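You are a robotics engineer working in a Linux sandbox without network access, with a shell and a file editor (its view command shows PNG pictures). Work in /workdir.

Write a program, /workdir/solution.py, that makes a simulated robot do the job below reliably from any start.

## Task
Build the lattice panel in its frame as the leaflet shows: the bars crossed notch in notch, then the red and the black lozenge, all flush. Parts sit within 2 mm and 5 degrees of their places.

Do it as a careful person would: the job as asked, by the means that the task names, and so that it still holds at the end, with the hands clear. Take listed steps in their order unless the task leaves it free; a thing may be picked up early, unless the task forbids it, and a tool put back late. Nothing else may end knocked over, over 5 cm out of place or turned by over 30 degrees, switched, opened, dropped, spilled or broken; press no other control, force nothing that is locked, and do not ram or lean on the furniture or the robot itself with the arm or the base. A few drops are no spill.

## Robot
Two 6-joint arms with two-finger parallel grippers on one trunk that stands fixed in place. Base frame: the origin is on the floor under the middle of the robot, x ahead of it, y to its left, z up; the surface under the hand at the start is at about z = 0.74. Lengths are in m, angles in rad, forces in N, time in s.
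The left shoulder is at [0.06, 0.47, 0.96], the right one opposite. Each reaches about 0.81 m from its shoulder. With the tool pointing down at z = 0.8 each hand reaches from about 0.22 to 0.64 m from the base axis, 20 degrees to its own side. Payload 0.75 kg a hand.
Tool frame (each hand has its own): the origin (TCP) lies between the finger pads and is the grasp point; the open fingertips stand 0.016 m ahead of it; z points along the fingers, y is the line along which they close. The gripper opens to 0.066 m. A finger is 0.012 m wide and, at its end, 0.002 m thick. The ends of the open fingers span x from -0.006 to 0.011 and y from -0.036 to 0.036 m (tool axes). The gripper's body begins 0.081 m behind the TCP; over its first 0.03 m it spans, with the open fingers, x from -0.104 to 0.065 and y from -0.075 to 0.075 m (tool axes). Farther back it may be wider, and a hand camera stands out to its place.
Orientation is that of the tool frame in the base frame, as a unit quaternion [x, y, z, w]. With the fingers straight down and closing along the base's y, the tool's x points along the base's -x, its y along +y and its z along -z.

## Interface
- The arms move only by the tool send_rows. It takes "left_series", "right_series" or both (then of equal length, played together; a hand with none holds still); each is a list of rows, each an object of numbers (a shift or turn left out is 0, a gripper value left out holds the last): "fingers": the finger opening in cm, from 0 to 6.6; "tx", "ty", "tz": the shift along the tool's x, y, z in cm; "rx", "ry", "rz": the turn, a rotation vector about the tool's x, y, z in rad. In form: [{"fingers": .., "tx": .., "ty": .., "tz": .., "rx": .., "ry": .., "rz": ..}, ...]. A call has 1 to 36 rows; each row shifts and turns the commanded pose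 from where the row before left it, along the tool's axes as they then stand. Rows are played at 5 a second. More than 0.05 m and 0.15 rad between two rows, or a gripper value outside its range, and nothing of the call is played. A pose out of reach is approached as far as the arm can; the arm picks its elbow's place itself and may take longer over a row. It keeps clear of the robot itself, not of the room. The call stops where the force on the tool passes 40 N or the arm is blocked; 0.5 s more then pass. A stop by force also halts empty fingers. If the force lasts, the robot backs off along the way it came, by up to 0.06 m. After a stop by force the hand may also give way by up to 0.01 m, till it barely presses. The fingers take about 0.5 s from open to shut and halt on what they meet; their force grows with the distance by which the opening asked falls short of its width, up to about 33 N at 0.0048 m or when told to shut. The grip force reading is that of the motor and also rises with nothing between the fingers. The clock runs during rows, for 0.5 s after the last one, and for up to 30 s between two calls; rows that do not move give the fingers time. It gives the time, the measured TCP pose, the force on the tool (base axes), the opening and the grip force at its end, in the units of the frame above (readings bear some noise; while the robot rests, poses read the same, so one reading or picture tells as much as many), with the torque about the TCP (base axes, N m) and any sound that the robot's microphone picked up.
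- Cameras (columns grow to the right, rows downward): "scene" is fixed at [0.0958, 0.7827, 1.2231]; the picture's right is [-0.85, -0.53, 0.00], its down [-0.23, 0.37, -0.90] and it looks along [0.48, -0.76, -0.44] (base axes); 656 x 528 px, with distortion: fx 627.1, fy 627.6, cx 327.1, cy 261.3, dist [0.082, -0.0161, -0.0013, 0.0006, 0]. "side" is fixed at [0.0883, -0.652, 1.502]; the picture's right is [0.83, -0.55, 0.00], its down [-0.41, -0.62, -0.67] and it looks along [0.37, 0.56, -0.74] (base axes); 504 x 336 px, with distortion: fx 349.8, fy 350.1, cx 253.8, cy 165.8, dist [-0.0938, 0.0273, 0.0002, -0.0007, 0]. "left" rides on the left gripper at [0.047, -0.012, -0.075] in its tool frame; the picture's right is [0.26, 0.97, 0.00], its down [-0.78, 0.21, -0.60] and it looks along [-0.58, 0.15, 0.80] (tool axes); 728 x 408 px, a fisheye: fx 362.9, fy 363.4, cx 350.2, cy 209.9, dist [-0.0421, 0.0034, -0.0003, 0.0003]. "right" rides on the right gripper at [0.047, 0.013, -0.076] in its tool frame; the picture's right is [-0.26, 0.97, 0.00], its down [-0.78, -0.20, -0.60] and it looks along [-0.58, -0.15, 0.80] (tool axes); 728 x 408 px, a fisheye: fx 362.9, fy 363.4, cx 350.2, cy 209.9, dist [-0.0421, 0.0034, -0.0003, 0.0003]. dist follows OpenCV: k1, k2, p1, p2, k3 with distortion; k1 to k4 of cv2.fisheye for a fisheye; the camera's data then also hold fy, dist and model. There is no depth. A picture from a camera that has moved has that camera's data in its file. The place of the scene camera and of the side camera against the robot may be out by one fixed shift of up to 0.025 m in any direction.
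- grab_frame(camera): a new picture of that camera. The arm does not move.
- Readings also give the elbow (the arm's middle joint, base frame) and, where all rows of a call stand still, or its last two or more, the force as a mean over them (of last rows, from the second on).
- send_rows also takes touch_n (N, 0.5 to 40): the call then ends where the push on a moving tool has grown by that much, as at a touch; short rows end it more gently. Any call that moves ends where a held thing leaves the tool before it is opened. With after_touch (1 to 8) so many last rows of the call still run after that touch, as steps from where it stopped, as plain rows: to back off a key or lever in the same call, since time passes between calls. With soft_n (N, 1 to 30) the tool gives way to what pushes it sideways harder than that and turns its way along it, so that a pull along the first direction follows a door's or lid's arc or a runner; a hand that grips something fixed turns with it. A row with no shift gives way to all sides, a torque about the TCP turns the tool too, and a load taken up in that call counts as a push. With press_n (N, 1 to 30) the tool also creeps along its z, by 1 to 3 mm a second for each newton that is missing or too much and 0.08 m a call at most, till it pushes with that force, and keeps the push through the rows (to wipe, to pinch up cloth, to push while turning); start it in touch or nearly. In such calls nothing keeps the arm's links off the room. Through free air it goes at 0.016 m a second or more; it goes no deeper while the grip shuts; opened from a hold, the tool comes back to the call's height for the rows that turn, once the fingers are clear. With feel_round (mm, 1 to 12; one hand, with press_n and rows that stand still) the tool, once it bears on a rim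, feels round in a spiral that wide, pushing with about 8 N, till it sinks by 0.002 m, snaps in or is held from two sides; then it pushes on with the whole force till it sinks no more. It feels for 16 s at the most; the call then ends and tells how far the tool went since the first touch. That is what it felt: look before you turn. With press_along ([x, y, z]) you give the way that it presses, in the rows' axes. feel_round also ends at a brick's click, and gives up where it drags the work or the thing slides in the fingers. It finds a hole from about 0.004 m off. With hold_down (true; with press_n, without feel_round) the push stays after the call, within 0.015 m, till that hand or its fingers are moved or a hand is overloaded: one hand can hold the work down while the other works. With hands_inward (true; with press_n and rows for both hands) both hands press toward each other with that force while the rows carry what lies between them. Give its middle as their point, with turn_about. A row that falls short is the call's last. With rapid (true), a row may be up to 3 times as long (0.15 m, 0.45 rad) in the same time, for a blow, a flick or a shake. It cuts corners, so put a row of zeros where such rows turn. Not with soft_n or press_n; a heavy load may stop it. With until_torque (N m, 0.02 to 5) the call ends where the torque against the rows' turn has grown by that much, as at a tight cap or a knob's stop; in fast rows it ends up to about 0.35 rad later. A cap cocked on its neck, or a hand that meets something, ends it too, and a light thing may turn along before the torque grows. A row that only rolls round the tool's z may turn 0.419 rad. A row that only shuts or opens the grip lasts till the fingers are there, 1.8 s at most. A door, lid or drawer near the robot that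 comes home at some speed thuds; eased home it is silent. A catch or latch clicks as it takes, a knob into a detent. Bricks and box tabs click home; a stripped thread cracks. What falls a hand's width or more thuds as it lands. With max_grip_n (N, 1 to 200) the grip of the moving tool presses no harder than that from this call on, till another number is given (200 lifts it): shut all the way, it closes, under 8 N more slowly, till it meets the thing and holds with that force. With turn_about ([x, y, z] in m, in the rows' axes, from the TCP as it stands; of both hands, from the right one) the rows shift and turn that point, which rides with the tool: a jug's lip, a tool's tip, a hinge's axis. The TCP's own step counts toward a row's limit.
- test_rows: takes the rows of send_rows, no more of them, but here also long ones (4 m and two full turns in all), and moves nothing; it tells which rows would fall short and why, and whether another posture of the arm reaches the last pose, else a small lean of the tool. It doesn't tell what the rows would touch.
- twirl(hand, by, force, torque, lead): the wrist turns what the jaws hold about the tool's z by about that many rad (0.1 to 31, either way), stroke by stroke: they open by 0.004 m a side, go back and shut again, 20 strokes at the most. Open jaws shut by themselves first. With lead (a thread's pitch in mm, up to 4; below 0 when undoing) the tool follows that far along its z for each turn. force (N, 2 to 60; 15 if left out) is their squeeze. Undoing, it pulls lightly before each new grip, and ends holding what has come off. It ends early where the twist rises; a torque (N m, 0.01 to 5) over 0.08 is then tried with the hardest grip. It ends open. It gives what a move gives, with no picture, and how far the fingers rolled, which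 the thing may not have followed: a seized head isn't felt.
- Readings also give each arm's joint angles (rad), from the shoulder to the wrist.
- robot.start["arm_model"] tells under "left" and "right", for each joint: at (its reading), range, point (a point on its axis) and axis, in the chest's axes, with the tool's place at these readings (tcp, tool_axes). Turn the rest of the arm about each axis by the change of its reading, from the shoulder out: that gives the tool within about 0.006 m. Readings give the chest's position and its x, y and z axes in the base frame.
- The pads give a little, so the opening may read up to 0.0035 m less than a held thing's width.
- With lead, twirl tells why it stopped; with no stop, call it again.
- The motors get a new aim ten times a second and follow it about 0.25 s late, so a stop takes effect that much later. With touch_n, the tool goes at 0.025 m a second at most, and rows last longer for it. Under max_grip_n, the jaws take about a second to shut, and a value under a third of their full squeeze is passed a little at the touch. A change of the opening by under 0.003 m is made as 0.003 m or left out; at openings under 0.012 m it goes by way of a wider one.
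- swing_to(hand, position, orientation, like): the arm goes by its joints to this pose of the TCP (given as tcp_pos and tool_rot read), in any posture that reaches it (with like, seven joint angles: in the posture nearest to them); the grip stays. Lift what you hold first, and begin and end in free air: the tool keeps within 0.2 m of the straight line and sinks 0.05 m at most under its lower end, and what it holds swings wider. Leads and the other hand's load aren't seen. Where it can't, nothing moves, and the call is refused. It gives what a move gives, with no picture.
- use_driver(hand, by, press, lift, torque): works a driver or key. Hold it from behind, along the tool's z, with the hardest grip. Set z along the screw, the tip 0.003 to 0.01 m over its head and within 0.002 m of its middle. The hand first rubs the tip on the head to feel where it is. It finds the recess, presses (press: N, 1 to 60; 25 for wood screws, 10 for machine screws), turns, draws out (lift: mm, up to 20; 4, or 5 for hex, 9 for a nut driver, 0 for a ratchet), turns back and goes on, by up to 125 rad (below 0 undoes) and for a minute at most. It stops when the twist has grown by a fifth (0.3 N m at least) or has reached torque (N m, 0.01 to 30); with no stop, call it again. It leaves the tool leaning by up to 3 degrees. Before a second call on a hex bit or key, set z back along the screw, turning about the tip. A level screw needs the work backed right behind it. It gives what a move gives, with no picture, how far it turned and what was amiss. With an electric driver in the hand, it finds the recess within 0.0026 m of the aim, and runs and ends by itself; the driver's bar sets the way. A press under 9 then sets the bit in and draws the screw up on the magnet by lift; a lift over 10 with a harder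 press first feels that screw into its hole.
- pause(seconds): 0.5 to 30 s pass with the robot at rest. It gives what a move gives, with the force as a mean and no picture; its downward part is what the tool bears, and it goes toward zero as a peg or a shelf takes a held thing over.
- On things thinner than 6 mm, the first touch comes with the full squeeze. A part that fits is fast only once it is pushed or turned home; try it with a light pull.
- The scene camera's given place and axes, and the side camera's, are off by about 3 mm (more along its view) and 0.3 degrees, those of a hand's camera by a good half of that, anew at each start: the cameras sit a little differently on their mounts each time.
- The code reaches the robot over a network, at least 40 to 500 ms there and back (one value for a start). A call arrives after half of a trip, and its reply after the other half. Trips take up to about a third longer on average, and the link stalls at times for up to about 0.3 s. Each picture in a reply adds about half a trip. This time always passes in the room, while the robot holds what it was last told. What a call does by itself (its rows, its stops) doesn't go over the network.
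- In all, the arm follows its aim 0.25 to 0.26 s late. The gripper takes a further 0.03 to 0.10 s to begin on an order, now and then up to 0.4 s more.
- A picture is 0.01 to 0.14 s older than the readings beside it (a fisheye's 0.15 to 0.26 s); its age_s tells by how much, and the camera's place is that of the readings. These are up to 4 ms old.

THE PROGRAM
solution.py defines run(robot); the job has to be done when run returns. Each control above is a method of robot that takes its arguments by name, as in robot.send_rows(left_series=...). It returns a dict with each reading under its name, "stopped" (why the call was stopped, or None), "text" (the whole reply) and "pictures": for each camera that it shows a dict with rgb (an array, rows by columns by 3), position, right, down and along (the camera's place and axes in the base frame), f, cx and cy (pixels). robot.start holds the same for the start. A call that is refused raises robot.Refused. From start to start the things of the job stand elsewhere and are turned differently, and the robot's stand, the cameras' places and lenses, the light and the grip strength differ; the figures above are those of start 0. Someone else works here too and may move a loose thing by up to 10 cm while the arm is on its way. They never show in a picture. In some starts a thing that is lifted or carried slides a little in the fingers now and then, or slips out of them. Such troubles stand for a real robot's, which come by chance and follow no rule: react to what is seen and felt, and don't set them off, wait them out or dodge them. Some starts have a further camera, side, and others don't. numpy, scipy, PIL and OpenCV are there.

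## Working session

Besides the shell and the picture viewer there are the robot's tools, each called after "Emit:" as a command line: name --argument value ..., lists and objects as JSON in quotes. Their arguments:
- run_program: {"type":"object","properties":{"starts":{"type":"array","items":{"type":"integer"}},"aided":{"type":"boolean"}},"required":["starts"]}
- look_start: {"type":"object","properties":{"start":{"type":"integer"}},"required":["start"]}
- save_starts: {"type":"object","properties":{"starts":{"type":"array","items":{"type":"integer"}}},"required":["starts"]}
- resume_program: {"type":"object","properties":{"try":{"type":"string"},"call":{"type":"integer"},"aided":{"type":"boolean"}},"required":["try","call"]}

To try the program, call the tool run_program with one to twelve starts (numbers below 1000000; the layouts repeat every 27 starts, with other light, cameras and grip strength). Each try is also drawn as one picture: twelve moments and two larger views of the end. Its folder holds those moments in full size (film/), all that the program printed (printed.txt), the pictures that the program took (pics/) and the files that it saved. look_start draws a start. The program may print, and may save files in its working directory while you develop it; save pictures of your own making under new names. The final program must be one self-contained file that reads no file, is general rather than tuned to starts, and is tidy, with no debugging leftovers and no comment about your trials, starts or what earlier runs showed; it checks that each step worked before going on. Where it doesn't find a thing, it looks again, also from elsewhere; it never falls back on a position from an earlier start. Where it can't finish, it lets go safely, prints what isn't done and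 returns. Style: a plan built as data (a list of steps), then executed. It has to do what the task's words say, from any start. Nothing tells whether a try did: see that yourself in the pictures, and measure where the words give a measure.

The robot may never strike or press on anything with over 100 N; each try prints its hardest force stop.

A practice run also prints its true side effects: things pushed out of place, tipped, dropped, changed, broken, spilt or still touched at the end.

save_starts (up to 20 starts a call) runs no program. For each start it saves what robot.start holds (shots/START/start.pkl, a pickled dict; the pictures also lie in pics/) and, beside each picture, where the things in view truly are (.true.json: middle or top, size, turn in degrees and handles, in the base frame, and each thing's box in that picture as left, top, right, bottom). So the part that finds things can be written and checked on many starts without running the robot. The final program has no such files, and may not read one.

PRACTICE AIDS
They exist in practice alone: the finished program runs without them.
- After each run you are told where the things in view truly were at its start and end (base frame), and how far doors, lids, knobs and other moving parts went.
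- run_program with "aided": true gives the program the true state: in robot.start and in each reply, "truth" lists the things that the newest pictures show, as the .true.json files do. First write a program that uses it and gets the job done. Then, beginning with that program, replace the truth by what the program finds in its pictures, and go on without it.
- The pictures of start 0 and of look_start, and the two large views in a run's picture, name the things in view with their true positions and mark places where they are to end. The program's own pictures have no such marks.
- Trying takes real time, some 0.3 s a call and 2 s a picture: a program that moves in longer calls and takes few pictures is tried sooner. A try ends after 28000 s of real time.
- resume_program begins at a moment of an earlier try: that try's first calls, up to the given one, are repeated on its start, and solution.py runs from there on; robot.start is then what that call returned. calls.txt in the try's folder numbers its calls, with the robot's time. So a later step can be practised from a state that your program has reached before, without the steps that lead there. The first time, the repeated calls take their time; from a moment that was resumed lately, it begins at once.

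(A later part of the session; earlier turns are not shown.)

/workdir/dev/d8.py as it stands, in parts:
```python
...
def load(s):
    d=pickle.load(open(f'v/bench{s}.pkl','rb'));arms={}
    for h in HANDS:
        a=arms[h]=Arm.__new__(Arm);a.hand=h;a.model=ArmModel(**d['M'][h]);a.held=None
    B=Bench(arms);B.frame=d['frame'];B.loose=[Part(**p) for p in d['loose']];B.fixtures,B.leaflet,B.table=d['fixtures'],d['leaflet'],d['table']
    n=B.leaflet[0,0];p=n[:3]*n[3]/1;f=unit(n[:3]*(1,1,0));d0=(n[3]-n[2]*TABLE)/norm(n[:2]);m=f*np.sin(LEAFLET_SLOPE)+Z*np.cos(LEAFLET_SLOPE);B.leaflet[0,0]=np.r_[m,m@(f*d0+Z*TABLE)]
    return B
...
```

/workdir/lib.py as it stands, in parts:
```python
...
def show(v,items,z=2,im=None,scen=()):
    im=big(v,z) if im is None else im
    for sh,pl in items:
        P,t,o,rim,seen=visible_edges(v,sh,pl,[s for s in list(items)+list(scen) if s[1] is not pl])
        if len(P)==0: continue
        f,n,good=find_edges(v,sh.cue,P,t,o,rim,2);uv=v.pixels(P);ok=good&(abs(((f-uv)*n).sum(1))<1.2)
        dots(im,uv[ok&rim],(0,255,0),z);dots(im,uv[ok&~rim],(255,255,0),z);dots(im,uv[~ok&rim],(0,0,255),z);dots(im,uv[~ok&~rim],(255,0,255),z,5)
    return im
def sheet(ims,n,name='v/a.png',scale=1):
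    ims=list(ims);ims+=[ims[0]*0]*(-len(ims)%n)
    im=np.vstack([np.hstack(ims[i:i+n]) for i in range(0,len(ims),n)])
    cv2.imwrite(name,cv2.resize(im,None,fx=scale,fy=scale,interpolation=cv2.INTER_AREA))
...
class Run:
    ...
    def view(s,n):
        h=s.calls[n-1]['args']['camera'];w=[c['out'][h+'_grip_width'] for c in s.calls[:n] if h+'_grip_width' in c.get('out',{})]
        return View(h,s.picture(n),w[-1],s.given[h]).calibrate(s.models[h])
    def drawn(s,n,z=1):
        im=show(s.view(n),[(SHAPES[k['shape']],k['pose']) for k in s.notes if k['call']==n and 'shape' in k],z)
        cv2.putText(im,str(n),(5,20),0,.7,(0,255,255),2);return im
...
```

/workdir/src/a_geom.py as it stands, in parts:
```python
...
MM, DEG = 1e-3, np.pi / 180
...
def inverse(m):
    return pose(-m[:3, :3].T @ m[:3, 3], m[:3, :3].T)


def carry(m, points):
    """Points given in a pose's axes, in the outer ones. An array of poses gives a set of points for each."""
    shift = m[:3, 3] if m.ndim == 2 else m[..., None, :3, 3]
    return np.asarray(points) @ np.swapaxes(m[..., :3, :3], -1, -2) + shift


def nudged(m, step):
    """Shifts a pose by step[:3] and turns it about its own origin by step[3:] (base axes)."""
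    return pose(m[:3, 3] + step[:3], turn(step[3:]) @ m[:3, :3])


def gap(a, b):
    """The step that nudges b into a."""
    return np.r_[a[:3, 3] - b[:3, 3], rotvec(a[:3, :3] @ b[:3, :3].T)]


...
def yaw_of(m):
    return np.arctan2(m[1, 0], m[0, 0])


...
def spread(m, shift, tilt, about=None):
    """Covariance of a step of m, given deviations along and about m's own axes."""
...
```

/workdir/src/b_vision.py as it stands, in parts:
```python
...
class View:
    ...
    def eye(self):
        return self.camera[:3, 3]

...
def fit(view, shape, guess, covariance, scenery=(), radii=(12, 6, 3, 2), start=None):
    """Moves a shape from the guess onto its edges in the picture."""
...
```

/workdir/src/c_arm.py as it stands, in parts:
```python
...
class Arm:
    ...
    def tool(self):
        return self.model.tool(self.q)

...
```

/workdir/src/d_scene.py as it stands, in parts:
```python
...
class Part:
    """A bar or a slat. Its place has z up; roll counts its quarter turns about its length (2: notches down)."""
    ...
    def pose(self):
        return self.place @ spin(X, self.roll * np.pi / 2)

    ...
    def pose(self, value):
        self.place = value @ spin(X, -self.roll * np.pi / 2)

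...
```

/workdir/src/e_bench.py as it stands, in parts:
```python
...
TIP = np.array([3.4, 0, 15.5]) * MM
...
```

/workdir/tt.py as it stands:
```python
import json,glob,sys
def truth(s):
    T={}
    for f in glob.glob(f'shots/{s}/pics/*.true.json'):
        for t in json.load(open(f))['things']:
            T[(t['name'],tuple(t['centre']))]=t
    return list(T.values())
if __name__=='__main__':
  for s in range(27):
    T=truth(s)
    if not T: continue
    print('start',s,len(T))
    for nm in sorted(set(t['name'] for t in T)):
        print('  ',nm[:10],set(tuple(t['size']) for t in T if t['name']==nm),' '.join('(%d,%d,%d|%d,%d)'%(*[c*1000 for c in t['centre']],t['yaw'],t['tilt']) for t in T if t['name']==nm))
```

Emit:
run_program --starts '[6,11,13,15,16,18]' --aided true

```text
start 6: the program ran to its end; ended at 216 s after 115 calls; force stops 0; side effects: lattice bar3 is still touched; lattice bar4 is still touched; picture: runs/013_start6/film.png
truly, at the start (base frame, m): 
truly, at the end (base frame, m): lattice frame middle [0.459, 0.016, 0.752], turned -179.0 degrees; notched lattice bar middle [0.496, 0.356, 0.756], turned -3.0 degrees; notched lattice bar middle [0.494, 0.322, 0.756], turned -3.0 degrees; notched lattice bar middle [0.493, 0.288, 0.756], turned -3.0 degrees; notched lattice bar middle [0.457, 0.427, 0.799], turned 0.0 degrees; notched lattice bar middle [0.465, 0.419, 0.787], turned 0.0 degrees; notched lattice bar middle [0.517, 0.017, 0.754], turned -89.0 degrees; red lacquered slat middle [0.36, -0.152, 0.749], turned 24.0 degrees; red lacquered slat middle [0.524, -0.513, 0.749], turned -132.0 degrees; red lacquered slat middle [0.57, -0.159, 0.749], turned 6.0 degrees; red lacquered slat middle [0.468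, -0.446, 0.749], turned -164.0 degrees; black lacquered slat middle [0.408, -0.215, 0.755], turned 0.0 degrees; black lacquered slat middle [0.369, -0.517, 0.749], turned 62.0 degrees; black lacquered slat middle [0.595, -0.468, 0.749], turned 62.0 degrees; black lacquered slat middle [0.329, -0.377, 0.749], turned -134.0 degrees; black lacquered slat middle [0.63, -0.262, 0.749], turned -125.0 degrees
STOPPED stopped in row 10 (left hand): the held thing left the tool; the commanded pose is now the measured one
fit lower bar 2: the left arm did not get through: stopped in row 10 (left hand): the held thing left the tool; the commanded pose is now the measured one
fit lower bar 2: the left hand has no proper hold of the bar
fit lower bar 2: the left hand has no proper hold of the bar
fit lower bar 2: the left hand has no proper hold of the bar
Traceback (most recent call last):
  File "solution.py", line 1676, in run
    try: _run(r)
         ~~~~^^^
  File "solution.py", line 1651, in run
    free_hands(bench)
    ~~~~~~~~~~^^^^^^^
  File "solution.py", line 1609, in free_hands
    set_down(bench, arm, spots, costs + 3 * norm(spots[:, :2, 3] - arm.tool[:2, 3]))
    ~~~~~~~~^^^^^^^^^^^^^^^^^^^^^^^^^^^^^^^^^^^^^^^^^^^^^^^^^^^^^^^^^^^^^^^^^^^^^^^^
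  File "solution.py", line 1359, in set_down
    hover(bench, arm, spot)
    ~~~~~^^^^^^^^^^^^^^^^^^
  File "solution.py", line 1346, in hover
    check_hold(arm)
    ~~~~~~~~~~^^^^^
  File "solution.py", line 1300, in check_hold
    raise Trouble(f"the {arm.hand} hand has no proper hold of the {NAMES[arm.held.kind]}")
<run_path>.Trouble: the left hand has no proper hold of the bar

real 534 cpu 30 calls 115

start 11: the program ran to its end; ended at 751 s after 426 calls; force stops 0; side effects: none; picture: runs/013_start11/film.png
truly, at the start (base frame, m): 
truly, at the end (base frame, m): 
The panel is built.
real 1549 cpu 42 calls 426

start 13: the program ran to its end; ended at 1362 s after 784 calls; force stops 0; side effects: none; picture: runs/013_start13/film.png
truly, at the start (base frame, m): 
truly, at the end (base frame, m): 
fit upper bar 2: the part does not go in
fit upper bar 2: the frame is not where it was
fit black slat 3: a black slat is not where it was
fit black slat 5: a black slat is not where it was
fit black slat 5: a black slat is not where it was
fit black slat 5: a black slat is not where it was
fit black slat 5: a black slat is not where it was
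Not done: fit black slat 5, fit black slat 6, fit black slat 7, fit black slat 8, put the frame back
real 2497 cpu 86 calls 784

start 15: the program ran to its end; ended at 360 s after 232 calls; force stops 0; side effects: none; picture: runs/013_start15/film.png
truly, at the start (base frame, m): 
truly, at the end (base frame, m): lattice frame middle [0.406, 0.063, 0.752], turned 179.0 degrees; notched lattice bar middle [0.489, 0.476, 0.756], turned -10.0 degrees; notched lattice bar middle [0.483, 0.442, 0.756], turned -10.0 degrees; notched lattice bar middle [0.477, 0.409, 0.756], turned -10.0 degrees; notched lattice bar middle [0.464, 0.062, 0.754], turned -91.0 degrees; notched lattice bar middle [0.406, 0.062, 0.754], turned -91.0 degrees; notched lattice bar middle [0.455, 0.309, 0.756], turned -10.0 degrees; red lacquered slat middle [0.408, -0.149, 0.755], turned 0.0 degrees; red lacquered slat middle [0.289, -0.286, 0.749], turned -108.0 degrees; red lacquered slat middle [0.602, -0.25, 0.749], turned -73.0 degrees; red lacquered slat middle [0.641, -0.311, 0.749], turned 3.0 degrees; black lacquered slat middle [0.291, -0.168, 0.749], turned -124.0 degrees; black lacquered slat middle [0.328, -0.299, 0.749], turned 98.0 degrees; black lacquered slat middle [0.596, -0.087, 0.749], turned 38.0 degrees; black lacquered slat middle [0.332, -0.158, 0.749], turned 90.0 degrees; black lacquered slat middle [0.469, -0.386, 0.749], turned -109.0 degrees
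STOPPED stopped in row 5 (left hand): the held thing left the tool; the commanded pose is now the measured one
fit lower bar 2: the left arm did not get through: stopped in row 5 (left hand): the held thing left the tool; the commanded pose is now the measured one
STOPPED stopped in row 4 (left hand): the held thing left the tool; the commanded pose is now the measured one
fit lower bar 3: the left arm did not get through: stopped in row 4 (left hand): the held thing left the tool; the commanded pose is now the measured one
fit lower bar 3: the frame is not where it was
fit lower bar 3: the frame is not where it was
fit lower bar 3: the frame is not where it was
Not done: fit lower bar 3, fit upper bar 1, fit upper bar 2, fit upper bar 3, fit red slat 1, fit red slat 2, fit red slat 3, fit red slat 4, fit black slat 1, fit black slat 2, fit black slat 3, fit black slat 4, fit black slat 5, fit black slat 6, fit black slat 7, fit black slat 8, put the frame back
real 775 cpu 33 calls 232

start 16: the program ran to its end; ended at 802 s after 484 calls; force stops 1, the hardest at 40 N; side effects: none; picture: runs/013_start16/film.png
truly, at the start (base frame, m): 
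truly, at the end (base frame, m): 
STOPPED stopped in row 1 (right hand): the force on the tool passed its limit at 40 N (the readings are from after the stop); the commanded pose is now the measured one
fit red slat 4: no such part is in sight and within reach
The panel is built.
real 1629 cpu 56 calls 484

start 18: the program ran to its end; ended at 885 s after 468 calls; force stops 0; side effects: none; picture: runs/013_start18/film.png
truly, at the start (base frame, m): 
truly, at the end (base frame, m): 
fit black slat 7: a black slat is not where it was
The panel is built.
real 1628 cpu 49 calls 468
```

View /workdir/runs/013_start11/film.png

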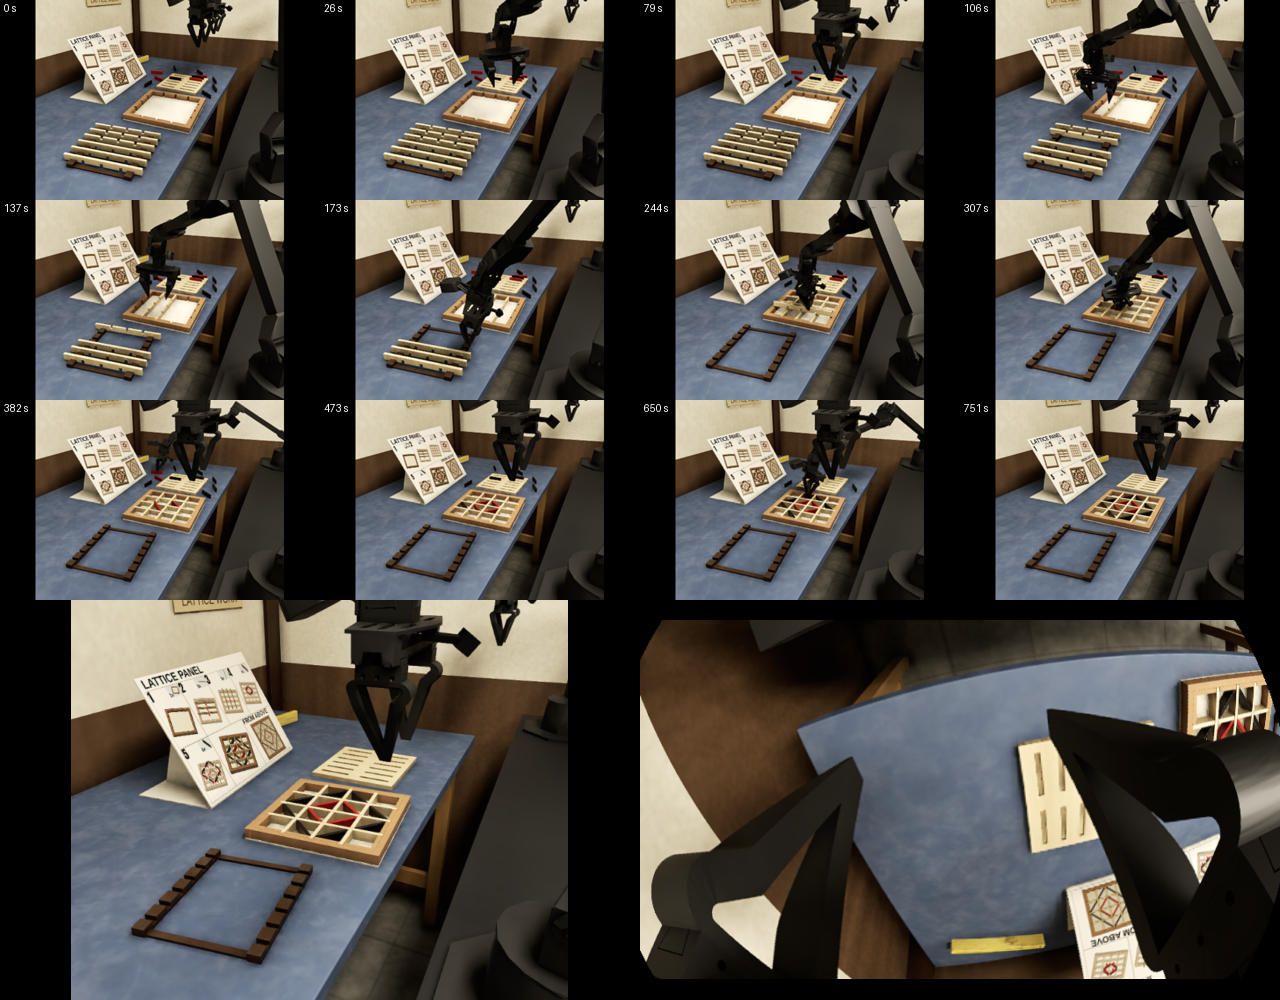

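```bash
cd /workdir; cat > dev/l1.py <<'E'
from lib import *
# timeline of notes: l1.py RUN [from to]
R=Run(sys.argv[1]);a,b=(int(sys.argv[2]),int(sys.argv[3])) if len(sys.argv)>3 else (0,1e9)
np.set_printoptions(precision=1,suppress=True,linewidth=200)
def mm(v): return np.r_[v[:3]/MM,v[3:]/DEG] if len(v)==6 else v/MM
def pl(m): return '(%d %d %d|%d)'%(*m[:3,3]/MM,yaw_of(m)/DEG)
def lean(g): return np.arctan2(g[0,2],-g[2,2])/DEG
for n in R.notes:
    if not a<=n['call']<=b: continue
    t=n['tag'];o=R.calls[n['call']-1].get('out',{}) if n['call'] else {}
    if t=='follow':
        if '-f' in sys.argv: s='%s n=%d miss %s w=%.1f F=%s'%(n['hand'],n['n'],mm(gap(n['tool'],n['target'])),o[n['hand']+'_grip_width']/MM,np.array(o[n['hand']+'_wrist_force']))+pl(n['tool'])
        else: continue
    elif t=='stock': s=' '.join(p['kind'][:3]+str(p['roll'])+pl(p['place']) for p in n['loose'])
    elif t=='cal': s='%d %s'%(n['n'],pl(n['frame']))
    elif t=='shift': s='%s %.1f %.1f'%(n['shift']/MM,n['cost'],n['unshifted'])
    elif t in('step','trouble'): s='== '+n['text']
    elif t=='pick': s='%s %s %s tip %s lean %d cost %.1f open %.0f'%(n['hand'],n['kind'],pl(n['place']),carry(n['grip'],TIP)/MM,lean(n['grip']),n['cost'],n['opening']/MM)
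    elif t=='loose': s='sup %.2f score %.2f %s %s'%(n['support'],n['score'],mm(n['step']),n['roll'])
    elif t in('reach','left'): s=str(mm(n['miss']))
    elif t=='held': s='sup %.2f tries %d %s'%(n['support'],n['tries'],mm(n['step']))
    elif t in('frame','offered'): s='sup %.2f seen %.2f %s'%(n['support'],n.get('seen',0),mm(n['step']))
    elif t=='insert': s='%s slot %d cost %.1f lean %d'%(n['hand'],n['slot'],n['cost'],lean(inverse(n['held'])))
    elif t=='height': s=str(mm(n['at']))
    elif t=='slot': s='sup %s seen %.2f ends %s'%(np.round(np.array(n['support'])*100),n['seen'],n['ends']/MM)
    elif t=='set_down': s=n['hand']+pl(n['spot'])
    elif t=='drag': s='%s %s %s'%(n['hand'],n['shift']/MM,carry(n['grip'],TIP)/MM)
    elif t=='dragged': s='%s %s'%(n['lag']/MM,mm(n['miss']))
    else: s=str({k:v for k,v in n.items() if k not in('tag','call','pose')})
    print(n['call'],'%ds'%o.get('clock',0),t,s)
E
./r dev/l1.py 013_start6
```

```text
0 0s step == look over the table
43 0s cal 17 (455 15 764|1)
43 0s stock bar2(474 329 755|17) bar2(464 361 755|17) bar2(453 393 755|17) bar0(506 231 755|18) bar0(495 264 755|18) bar0(484 296 756|18) red0(567 -162 749|5) red0(520 -515 749|47) red0(358 -154 749|23) red0(465 -449 749|15) bla0(366 -519 749|62) bla0(689 -372 749|119) bla0(327 -379 749|46) bla0(325 -275 749|134) bla0(406 -219 755|0) bla0(509 -252 755|0) bla0(590 -471 749|62) bla0(626 -264 749|54)
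43 0s step == bring the frame within reach
43 0s shift [0. 0. 0.] 7.5 7.5
43 0s step == fit lower bar 1
43 0s pick left bar (506 231 755|18) tip [-29.   0.   2.] lean 20 cost 0.5 open 23
46 0s loose sup 0.83 score 0.58 [ 0.7  0.1 -0.1 -0.  -0.   0. ] (0, 0)
48 92s reach [ 0.4 -0.1 -0.9 -0.1  0.1  0.2]
50 94s insert left slot 0 cost 0.1 lean 19
52 0s held sup 0.85 tries 1 [-1.1 -0.  -1.5  0.4  1.6 -0.4]
52 0s frame sup 0.89 seen 0.23 [-0.2 -0.3  0.2 -0.   0.  -0.1]
53 102s height [-0.5 -0.7 22.8  0.2  0.2 -0.4]
54 104s height [-2.1  0.  10.8 -0.   0.4 -0.2]
55 106s height [-0.7  1.1 -0.9  0.2 -0.1  0.2]
56 107s height [ 0.7  2.2 -1.4  0.1 -0.5  0.1]
61 0s frame sup 0.98 seen 0.68 [ 1.3 -1.4  0.4 -0.   0.1 -0.2]
61 0s slot sup [82. 79. 43.] seen 0.79 ends [-0.1 -0.3]
61 0s step == fit lower bar 2
61 0s pick left bar (484 296 756|18) tip [-29.   0.   2.] lean 5 cost 0.1 open 23
63 0s loose sup 0.80 score 0.91 [ 0.3  0.7 -0.4  0.1  0.  -0. ] (0, 0)
65 125s reach [-0.1 -0.4 -0.8  0.   0.1 -0.3]
67 128s insert left slot 1 cost 0.1 lean 4
68 131s trouble == the left arm did not get through: stopped in row 10 (left hand): the held thing left the tool; the commanded pose is now the measured one
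98 0s frame sup 0.91 seen 0.48 [ 2.7 -0.2  0.   0.  -0.1 -2. ]
98 0s frame sup 1.00 seen 0.45 [ 0.8 -0.6  0.2 -0.  -0.  -0.1]
98 0s frame sup 0.94 seen 0.68 [ 0.9 -0.   0.1  0.  -0.  -0. ]
98 0s stock bar2(491 313 755|177) bar2(491 279 755|177) bar2(493 346 756|177) bar0(483 218 756|177) red0(567 -162 749|6) red0(358 -154 749|23) red0(520 -515 749|48) red0(465 -449 749|15) bla0(366 -519 749|62) bla0(689 -372 749|119) bla0(326 -380 749|46) bla0(406 -218 755|0) bla0(325 -275 749|134) bla0(509 -252 755|0) bla0(626 -265 749|55) bla0(590 -471 749|62)
98 0s step == fit lower bar 2
98 0s pick left bar (483 218 756|177) tip [29. -0.  2.] lean -5 cost 0.1 open 23
101 0s loose sup 0.93 score 0.78 [ 1.   3.7 -2.6  0.1  0.   0.1] (0, 3)
101 0s pick left bar (484 222 753|177) tip [29. -0. -3.] lean -5 cost 10.3 open 35
103 0s loose sup 0.91 score 0.68 [-0.5  0.1  0.1 -0.  -0.   0. ] (3, 3)
105 192s reach [ 0.3  0.5  0.5  0.2 -0.2 -0.1]
106 198s trouble == the left hand has no proper hold of the bar
108 201s set_down left(490 420 744|0)
109 204s trouble == the left hand has no proper hold of the bar
111 208s set_down left(474 420 744|0)
112 210s trouble == the left hand has no proper hold of the bar
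114 214s set_down left(458 420 744|0)
```

View /workdir/runs/013_start6/film.png

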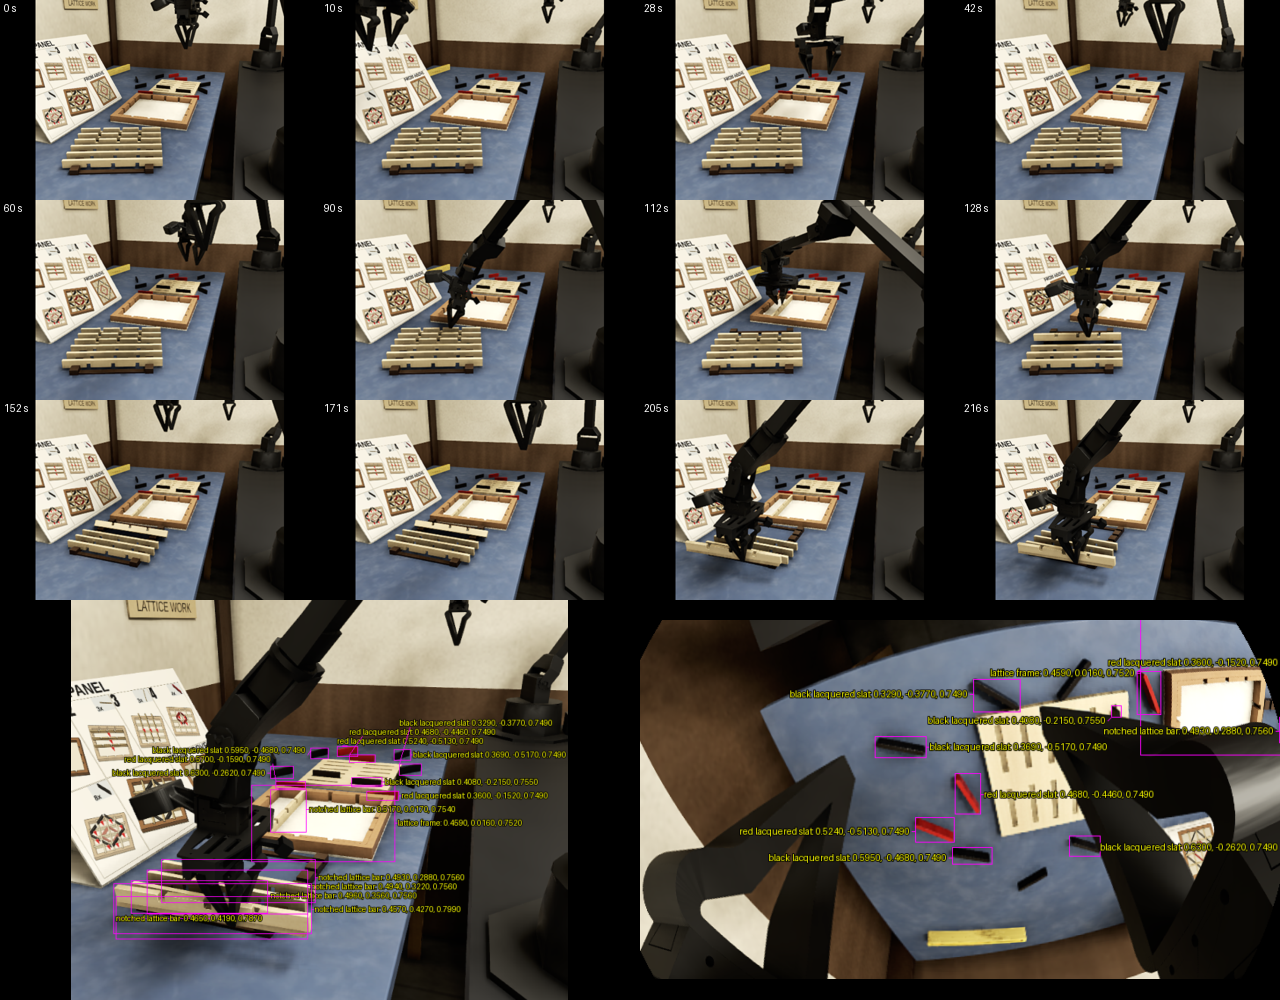

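```bash
cd /workdir && ./r dev/l1.py 013_start6 63 70 -f; ./r dev/l1.py 013_start6 103 115 -f; ./r dev/l1.py 013_start15 | cut -c1-420
```

```text
63 0s loose sup 0.80 score 0.91 [ 0.3  0.7 -0.4  0.1  0.  -0. ] (0, 0)
64 123s follow left n=8 miss [-0.6 -0.1 -1.4 -0.   0.1 -0. ] w=22.8 F=[-3.1  1.1  0.8](458 288 787|-162)
65 125s follow left n=4 miss [ 0.  -0.4 -0.8  0.   0.1 -0.3] w=22.8 F=[-0.6  0.3  1.5](459 288 772|-162)
65 125s reach [-0.1 -0.4 -0.8  0.   0.1 -0.3]
67 128s follow left n=3 miss [ 1.3 -0.7  1.5 -0.2 -0.4 -0.1] w=6.9 F=[ 1.1 -1.1 -3.4](460 288 788|-162)
67 128s insert left slot 1 cost 0.1 lean 4
68 131s follow left n=22 miss [  0.2 139.6  14.3   1.4  -0.1  61.6] w=0.0 F=[-2.   1.6 -1.2](456 180 821|152)
68 131s trouble == the left arm did not get through: stopped in row 10 (left hand): the held thing left the tool; the commanded pose is now the measured one
70 135s follow left n=9 miss [ 2.3 -1.8  9.1 -0.7 -0.8  0. ] w=14.9 F=[ 1.1 -0.7 -2.9](459 178 875|152)
103 0s loose sup 0.91 score 0.68 [-0.5  0.1  0.1 -0.  -0.   0. ] (3, 3)
104 190s follow left n=8 miss [-1.3 -0.1 -0.4  0.   0.3 -0. ] w=35.0 F=[-3.   2.4  0.3](455 223 781|177)
105 192s follow left n=4 miss [-0.4 -0.5  0.5 -0.2  0.2 -0.1] w=35.0 F=[-0.4 -1.   1. ](456 223 766|177)
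105 192s reach [ 0.3  0.5  0.5  0.2 -0.2 -0.1]
106 198s trouble == the left hand has no proper hold of the bar
107 200s follow left n=9 miss [-1.2  0.5 -1.4 -0.   0.1 -0.1] w=14.9 F=[ 0.7 -0.2 -3.6](455 223 809|177)
108 201s set_down left(490 420 744|0)
109 204s follow left n=9 miss [ 0.8  0.7 -0.2  0.  -0.   0.1] w=14.9 F=[-0.4 -0.3  0.6](463 420 797|-179)
109 204s trouble == the left hand has no proper hold of the bar
110 207s follow left n=9 miss [-0.5 -0.2 -0.5 -0.1  0.  -0.1] w=14.9 F=[ 0.9  0.1 -3.3](463 420 841|-179)
111 208s set_down left(474 420 744|0)
112 210s follow left n=5 miss [ 0.8  0.   1.  -0.1 -0.   0.2] w=14.9 F=[ 0.1 -0.3  1.5](447 420 798|-179)
112 210s trouble == the left hand has no proper hold of the bar
113 213s follow left n=9 miss [ 0.2 -0.1 -0.2 -0.1 -0.1  0. ] w=14.9 F=[-0.2  0.  -2. ](447 419 843|-179)
114 214s set_down left(458 420 744|0)
115 216s follow left n=5 miss [ 0.5  0.4 -0.2  0.   0.3 -0.1] w=14.9 F=[0.7 0.9 1.4](431 420 797|179)
0 0s step == look over the table
43 0s cal 15 (503 93 764|-1)
43 0s stock bar2(470 410 756|170) bar2(476 443 756|170) bar0(453 309 756|170) bar0(458 343 756|170) bar0(464 376 755|170) bar2(481 476 756|170) red0(596 -247 749|107) red0(283 -283 749|72) red0(634 -308 749|2) red0(402 -147 755|0) bla0(463 -384 749|71) bla0(589 -85 749|38) bla0(326 -155 749|90) bla0(366 -402 749|91) bla0(322 -296 749|97) bla0(506 -249 755|0) bla0(608 -168 749|0) bla0(285 -165 749|56)
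43 0s step == bring the frame within reach
43 0s shift [-100.  -30.    0.] 22.2 38.9
43 0s drag left [-100.  -30.    0.] [-122.  -29.  -10.]
46 0s frame sup 0.99 seen 0.34 [-0.3  0.1  1.  -0.  -0.1 -0. ]
52 97s dragged [-8.  -4.4 -0. ] [-2.4 -1.   0.8  0.1  0.   1.1]
56 0s frame sup 0.98 seen 0.67 [-0.1 -0.3  0.4  0.  -0.  -0. ]
56 0s step == fit lower bar 1
56 0s pick left bar (464 376 755|170) tip [29. -0.  2.] lean 0 cost 0.1 open 23
58 0s loose sup 0.99 score 0.96 [ 0.1 -0.7 -0.3  0.1 -0.1  0. ] (0, 0)
60 112s reach [-0.1 -0.2 -0.5 -0.   0.  -0.3]
62 115s insert left slot 0 cost 0.1 lean 0
64 0s held sup 0.80 tries 1 [-0.1  0.2  0.2  0.2 -0.3  0. ]
64 0s frame sup 0.89 seen 0.20 [-0.4 -0.4  0.2 -0.1  0.1 -0. ]
65 121s height [-0.   0.1 24.  -0.2  0.1 -0.2]
66 123s height [ 0.1  0.8 13.8  0.2  0.1 -0. ]
67 125s height [-0.4  0.7 -0.7 -0.   0.  -0.1]
68 126s height [ 0.7  1.2 -2.1  0.1 -0.1 -0.1]
73 0s frame sup 0.87 seen 0.64 [ 0.4 -0.7  0.4 -0.  -0.   0. ]
73 0s slot sup [72. 67. 66.] seen 0.88 ends [ 0.3 -0.6]
73 0s step == fit lower bar 2
73 0s pick left bar (458 343 756|170) tip [29.  0.  2.] lean 0 cost 0.1 open 23
75 0s loose sup 0.99 score 0.96 [-0.  -0.3 -0.5  0.1 -0.1 -0. ] (0, 0)
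77 141s reach [-0.6 -0.3 -0.  -0.1 -0.  -0.2]
79 144s insert left slot 1 cost 0.1 lean 0
80 146s trouble == the left arm did not get through: stopped in row 5 (left hand): the held thing left the tool; the commanded pose is now the measured one
110 0s frame sup 1.00 seen 0.49 [ 0.1  0.5  0.4  0.  -0.  -0.6]
110 0s frame sup 0.78 seen 0.79 [ 0.6  0.5  0.2  0.  -0.  -0. ]
110 0s frame sup 0.62 seen 0.70 [-0.3  0.1  0.3  0.1  0.  -0. ]
110 0s stock bar2(476 444 756|169) bar2(470 411 756|169) bar0(453 310 755|169) bar2(482 477 756|169) bar0(452 342 756|171) red0(596 -247 749|107) red0(634 -309 749|2) red0(283 -283 749|72) red0(401 -146 755|0) bla0(463 -383 749|71) bla0(589 -85 749|37) bla0(506 -249 755|0) bla0(366 -401 749|91) bla1(327 -156 743|89) bla0(608 -168 749|0) bla0(321 -297 749|97) bla0(285 -165 749|56)
110 0s step == fit lower bar 2
110 0s pick left bar (452 342 756|171) tip [29.  0.  2.] lean 0 cost 0.1 open 23
113 0s loose sup 0.95 score 0.97 [ 0.3  1.1 -0.4  0.1  0.  -0.4] (0, 0)
115 201s reach [ 0.1  0.3  0.   0.2 -0.2 -0.2]
117 203s insert left slot 1 cost 0.1 lean 0
119 0s held sup 0.21 tries 30 [ 0.   0.2  0.9 -0.1 -0.5 -0. ]
119 0s frame sup 0.89 seen 0.24 [-0.1  0.3  0.7  0.   0.1 -0. ]
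120 210s height [ 0.8  0.8 25.7  0.1 -0.2  0.1]
121 212s height [ 0.5  0.4 13.8 -0.1 -0.2  0.2]
122 214s height [ 1.4  1.1  4.9  0.1 -0.5  0.1]
123 217s height [ 1.3 -0.8 -1.9  0.  -0.1 -0.1]
124 219s height [ 2.2  0.  -7.6  0.4 -0.6  0. ]
129 0s frame sup 0.90 seen 0.62 [-0.6  0.4  0.3  0.   0.   0.1]
129 0s slot sup [70. 67. 62.] seen 0.88 ends [ 0.1 -0.6]
129 0s step == fit lower bar 3
129 0s pick left bar (453 310 755|169) tip [29. -0.  2.] lean 0 cost 0.1 open 23
131 0s loose sup 0.99 score 0.96 [ 0.4  0.1 -0.4  0.2 -0.1  0.1] (0, 0)
133 234s reach [-0.1  0.6 -0.5  0.3 -0.2 -0.2]
135 236s insert left slot 2 cost 0.1 lean 0
136 238s trouble == the left arm did not get through: stopped in row 4 (left hand): the held thing left the tool; the commanded pose is now the measured one
166 0s frame sup 0.78 seen 0.78 [ 2.1  1.7 -0.1  0.1 -0.  -0.6]
166 0s frame sup 0.58 seen 0.70 [ 0.1  0.3  0.4  0.1 -0.  -0. ]
166 0s frame sup 0.58 seen 0.70 [ 0.1  0.3  0.4  0.1 -0.  -0. ]
166 0s trouble == the frame is not where it was
196 0s frame sup 0.78 seen 0.78 [ 2.1  1.8  0.1  0.1 -0.  -0.5]
196 0s frame sup 0.57 seen 0.70 [ 0.3  0.2  0.4  0.1 -0.  -0. ]
196 0s frame sup 0.57 seen 0.70 [ 0.3  0.2  0.4  0.1 -0.  -0. ]
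196 0s trouble == the frame is not where it was
226 0s frame sup 0.76 seen 0.78 [ 2.1  1.5  0.1  0.  -0.  -0.6]
226 0s frame sup 0.57 seen 0.70 [ 0.2  0.2  0.4  0.1 -0.  -0.1]
226 0s frame sup 0.57 seen 0.70 [ 0.2  0.2  0.4  0.1  0.  -0.1]
226 0s trouble == the frame is not where it was
```

```bash
cd /workdir && cat > dev/c2.py <<'E'
from lib import *
R=Run(sys.argv[1])
ims=[R.drawn(int(i)) for i in sys.argv[2:]]
sheet(ims,2 if len(ims)<5 else 3,scale=1 if len(ims)<5 else .8)
E
./r dev/c2.py 013_start15 64 119 129 160; python3 - <<'E'
import pickle
for s,ns in ((6,(66,67,68)),(15,(78,79,80,116,117,118,134,135,136))):
    d=pickle.load(open(f'/workdir/runs/013_start{s}/log.pkl','rb'))
    for n in ns:
        o=d['calls'][n-1]['out'];print(s,n,o['clock'],o['left_grip_width'],o['left_grip_force'],o['left_tcp_pos'],o['left_wrist_force'],o['text'][:100].replace('\n',' ') if o['stopped'] else '', o.get('sound'))
    print([k for k in o])
    print(o['text'])
E
```

```text
6 66 126.6 0.0069 26.0 [0.4603, 0.2901, 0.7729] [-1.2, 0.3, 2.6]  None
6 67 128.2 0.0069 25.9 [0.4616, 0.2895, 0.7884] [1.1, -1.1, -3.4]  None
6 68 131.3 0.0 20.8 [0.4575, 0.1816, 0.8216] [-2.0, 1.6, -1.2] clock: 131.3 left_tcp_pos: [0.4575, 0.1816, 0.8216] left_tool_rot: [0.241, 0.97, 0.003, 0.037] left_ None
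['stopped', 'text', 'clock', 'left_tcp_pos', 'left_tool_rot', 'left_wrist_force', 'left_torque', 'left_grip_width', 'left_grip_force', 'left_joint angles', 'left_elbow', 'right_tcp_pos', 'right_tool_rot', 'right_wrist_force', 'right_torque', 'right_grip_width', 'right_grip_force', 'right_joint angles', 'right_elbow', "left joints allow a turn about the tool's z of", 'chest position', 'chest axes', 'stopped in row 10 (left hand)']
clock: 131.3
left_tcp_pos: [0.4575, 0.1816, 0.8216]
left_tool_rot: [0.241, 0.97, 0.003, 0.037]
left_wrist_force: [-2.0, 1.6, -1.2]
left_torque: [-0.03, -0.12, -0.04]
left_grip_width: 0.0
left_grip_force: 20.8
left_joint angles: [0.641, 0.604, 0.0, 1.497, -0.038, 0.976, 0.171]
left_elbow: [0.236, 0.3389, 1.1732]
right_tcp_pos: [0.2485, -0.4166, 1.0601]
right_tool_rot: [-0.009, 1.0, 0.015, -0.002]
right_wrist_force: [1.0, 0.0, 1.2]
right_torque: [-0.01, -0.02, 0.02]
right_grip_width: 0.066
right_grip_force: 0.1
right_joint angles: [0.246, -0.545, 0.0, 2.075, 0.03, 1.609, 0.229]
right_elbow: [-0.041, -0.4949, 1.2471]
left joints allow a turn about the tool's z of: [3.142, -2.793]
chest position: [-0.0001, -0.0001, 0.9601]
chest axes: [[1.0, 0.0, 0.0], [0.0, 1.0, 0.0], [0.0, 0.0, 1.0]]
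stopped in row 10 (left hand): the held thing left the tool; the commanded pose is now the measured one
15 78 142.7 0.0068 28.6 [0.4397, 0.345, 0.7737] [-0.4, -0.5, 1.4]  None
15 79 144.2 0.0068 28.6 [0.4396, 0.3446, 0.7863] [-0.5, -0.1, -2.2]  None
15 80 146.2 0.0 22.9 [0.4339, 0.3153, 0.8208] [-0.1, 0.3, -0.1] clock: 146.2 left_tcp_pos: [0.4339, 0.3153, 0.8208] left_tool_rot: [0.153, 0.988, -0.011, 0.007] lef None
15 116 202.4 0.0072 28.9 [0.4352, 0.3453, 0.7738] [0.6, -0.2, 2.1]  None
15 117 203.9 0.0072 28.9 [0.434, 0.3451, 0.7876] [-0.1, 0.8, -2.6]  None
15 118 208.3 0.0072 28.9 [0.4051, 0.0855, 0.8115] [-0.7, 0.1, 1.1]  None
15 134 235.3 0.0068 28.9 [0.4347, 0.3121, 0.7734] [-0.6, -0.2, 6.4]  None
15 135 236.8 0.0068 28.7 [0.4357, 0.3116, 0.7888] [1.1, -0.2, -3.3]  None
15 136 238.2 0.0 22.4 [0.43, 0.2979, 0.8209] [-1.4, -0.1, -0.8] clock: 238.2 left_tcp_pos: [0.43, 0.2979, 0.8209] left_tool_rot: [0.111, 0.994, -0.011, 0.009] left_ None
['stopped', 'text', 'clock', 'left_tcp_pos', 'left_tool_rot', 'left_wrist_force', 'left_torque', 'left_grip_width', 'left_grip_force', 'left_joint angles', 'left_elbow', 'right_tcp_pos', 'right_tool_rot', 'right_wrist_force', 'right_torque', 'right_grip_width', 'right_grip_force', 'right_joint angles', 'right_elbow', "left joints allow a turn about the tool's z of", 'chest position', 'chest axes', 'stopped in row 4 (left hand)']
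clock: 238.2
left_tcp_pos: [0.43, 0.2979, 0.8209]
left_tool_rot: [0.111, 0.994, -0.011, 0.009]
left_wrist_force: [-1.4, -0.1, -0.8]
left_torque: [-0.01, -0.07, 0.0]
left_grip_width: 0.0
left_grip_force: 22.4
left_joint angles: [0.428, 0.405, 0.0, 1.859, 0.021, 0.857, 0.192]
left_elbow: [0.217, 0.398, 1.212]
right_tcp_pos: [0.2548, -0.4272, 1.0601]
right_tool_rot: [0.014, 0.999, -0.027, 0.017]
right_wrist_force: [-0.1, 0.0, -0.1]
right_torque: [0.05, -0.03, -0.01]
right_grip_width: 0.0661
right_grip_force: 0.0
right_joint angles: [0.278, -0.543, 0.0, 2.075, -0.061, 1.593, 0.304]
right_elbow: [-0.0399, -0.4989, 1.2481]
left joints allow a turn about the tool's z of: [3.142, -2.793]
chest position: [-0.0, 0.0001, 0.9603]
chest axes: [[1.0, 0.0, 0.0], [0.0, 1.0, 0.0], [0.0, 0.0, 1.0]]
stopped in row 4 (left hand): the held thing left the tool; the commanded pose is now the measured one
```

View /workdir/v/a.png

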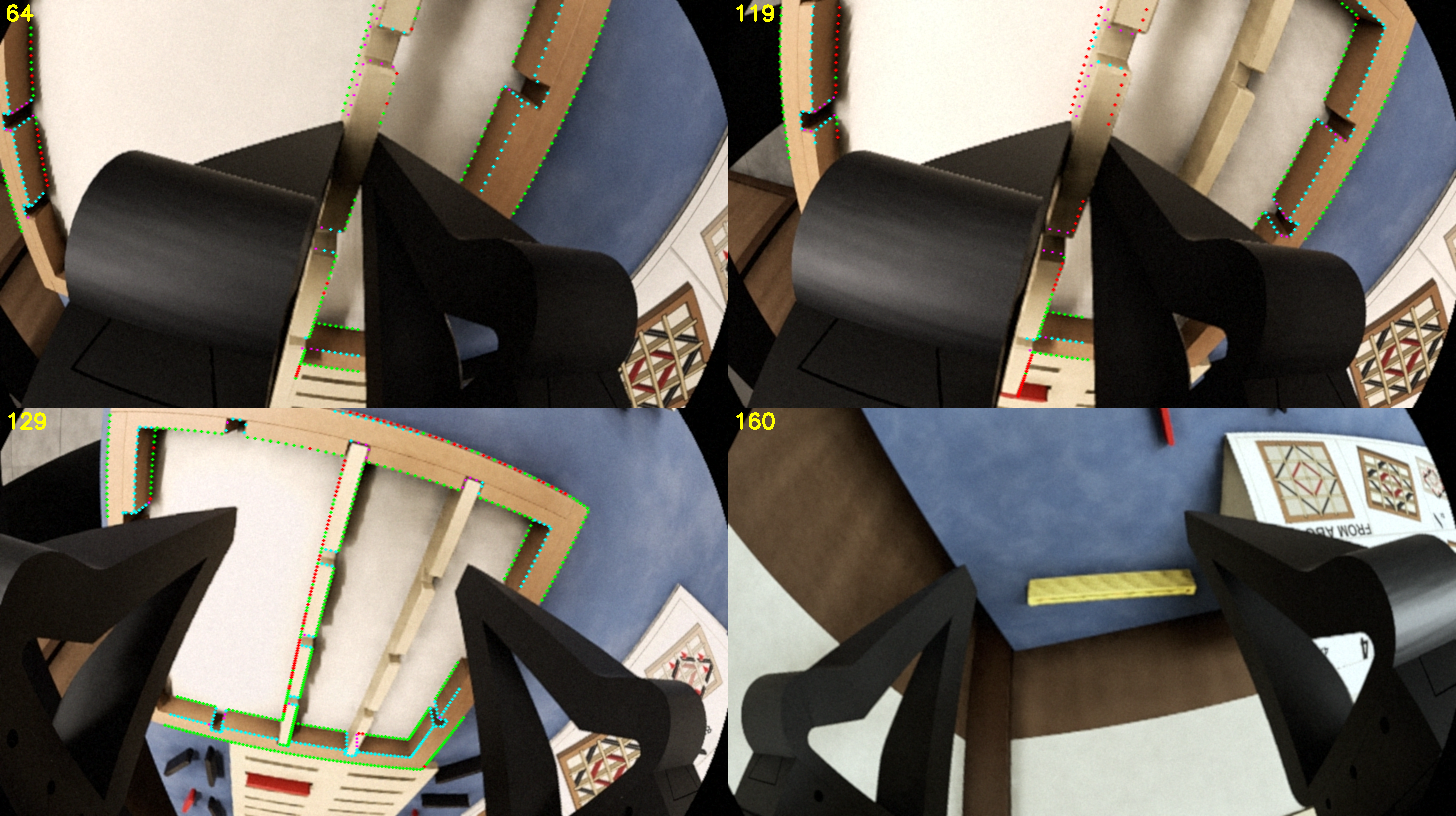

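```bash
cd /workdir && cat > dev/e1.py <<'E'
from lib import *
R=Run('013_start15');v=R.view(119)
held=Part('bar',[n for n in R.notes if n['tag']=='insert' and n['call']==117][0]['held'])
guess=v.tool@held.place;pinch=carry(v.tool,TIP)
res=[]
for slide in range(-8,9,2):
  for sink in range(-8,9,2):
    for pitch in range(-12,13,3):
        start = nudged(pose(pinch), np.r_[guess[:3, :3] @ (slide * MM, 0, -sink * MM), guess[:3, 1] * pitch * DEG]) @ pose(-pinch) @ guess
        f=fit(v,held.shape,start,spread(start, (1.5, 0.3, 1.5), (.7, 2, 0.3), pinch),radii=(3,2))
        res.append((f.support,gap(inverse(guess)@f.pose,np.eye(4)),f.pose))
res.sort(key=lambda r:-r[0])
for r in res[:6]: print(r[0],r[1][:3]/MM,r[1][3:]/DEG)
print(carry(inverse(guess),pinch)/MM)
sheet([show(v,[(held.shape,res[0][2])],2)],1)
E
./r dev/e1.py; for s in 11 13 16 18; do ./r dev/l1.py 013_start$s | grep held | awk '{$1="";$2="";$3="";print}' | cut -c1-70 | awk '$2<0.7 || $4>1' ; done; grep -c . runs/010_start6/calls.txt; ls dev
```

```text
0.9090909090909091 [-0.67  0.28  4.33] [ 0.06  4.23 -0.07]
0.90625 [-2.28  0.2   4.82] [ 0.03  3.65 -0.18]
0.890625 [-2.73  0.2   5.1 ] [ 0.27  4.75 -0.02]
0.8852459016393442 [-2.39  0.02  5.88] [ 0.25  3.52 -0.22]
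0.8769230769230769 [-0.6   0.18  5.1 ] [ 0.28  4.91 -0.  ]
0.873015873015873 [-4.23  0.13  5.36] [ 0.03  3.1  -0.27]
[-29.17  -0.     2.03]
   sup 0.66 tries 30 [-1.7 0. -0.6 -0. 2.9 -0.3]
   sup 0.67 tries 30 [ 0.5 0.2 -0.8 0.7 1.3 -0.3]
   sup 0.63 tries 30 [-0.7 0.1 -0.1 0.5 1. -0.3]
   sup 0.79 tries 30 [-4.4 -0.2 1.6 0.2 8.3 -0.3]
   sup 0.75 tries 30 [-0.2 0.1 -2.7 -0.2 5.4 0.5]
   sup 0.67 tries 30 [ 0. 0.4 0.3 -0.2 0.8 -0.1]
   sup 0.82 tries 30 [ 6.2 0.7 -2.3 0.1 6.1 0.4]
   sup 0.91 tries 30 [ 5.9 0.8 -1.9 0.1 6.1 0.3]
   sup 0.86 tries 30 [ 1.5 -0.3 -4.1 0.2 -0.7 0. ]
   sup 0.69 tries 30 [-0.5 -0.1 -0.9 -0. 1.1 -0.5]
   sup 0.67 tries 30 [ 1.7 0.1 -1.2 -0.2 0.5 0.1]
   sup 0.63 tries 30 [-0.3 0. -1.2 -0.5 0. 0.1]
   sup 0.91 tries 30 [-0.6 -0.5 -1.2 0. 20.8 -0.3]
   sup 0.53 tries 30 [-1.6 -0.3 2.2 0.3 21.2 -0. ]
   sup 0.57 tries 30 [-0.5 0. 0.4 0.1 22. -0.1]
   sup 0.59 tries 30 [ 6.2 -0.3 1.7 0.2 -12.3 -0.3]
   sup 0.47 tries 30 [ 0.3 0.2 0.6 -0.5 0. 0.1]
   sup 0.62 tries 30 [-6. 0.5 0.7 0.3 0.8 -0.2]
   sup 0.74 tries 30 [ 5.9 0.2 -2.9 -0.1 0.8 -0.1]
   sup 0.92 tries 30 [ 0.1 0.2 -4. -0.4 0.7 -0.1]
82
a1.py
a2.py
a3.py
a4.py
b1.py
b2.py
b3.py
b4.py
b5.py
b6.py
c1.py
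c2.py
c3.py
c4.py
d1.py
d2.py
d3.py
d4.py
d5.py
d6.py
d7.py
d8.py
d9.py
e1.py
e2.py
e3.py
e4.py
k0.py
l1.py
mkres.py
plot.py
res.py
tmp.py
v0.py
wrap.py
x1.py
x2.py
x3.py
x4.py
```

View /workdir/v/a.png

```text
The path /workdir/v/a.png does not exist. Please provide a valid path.
```

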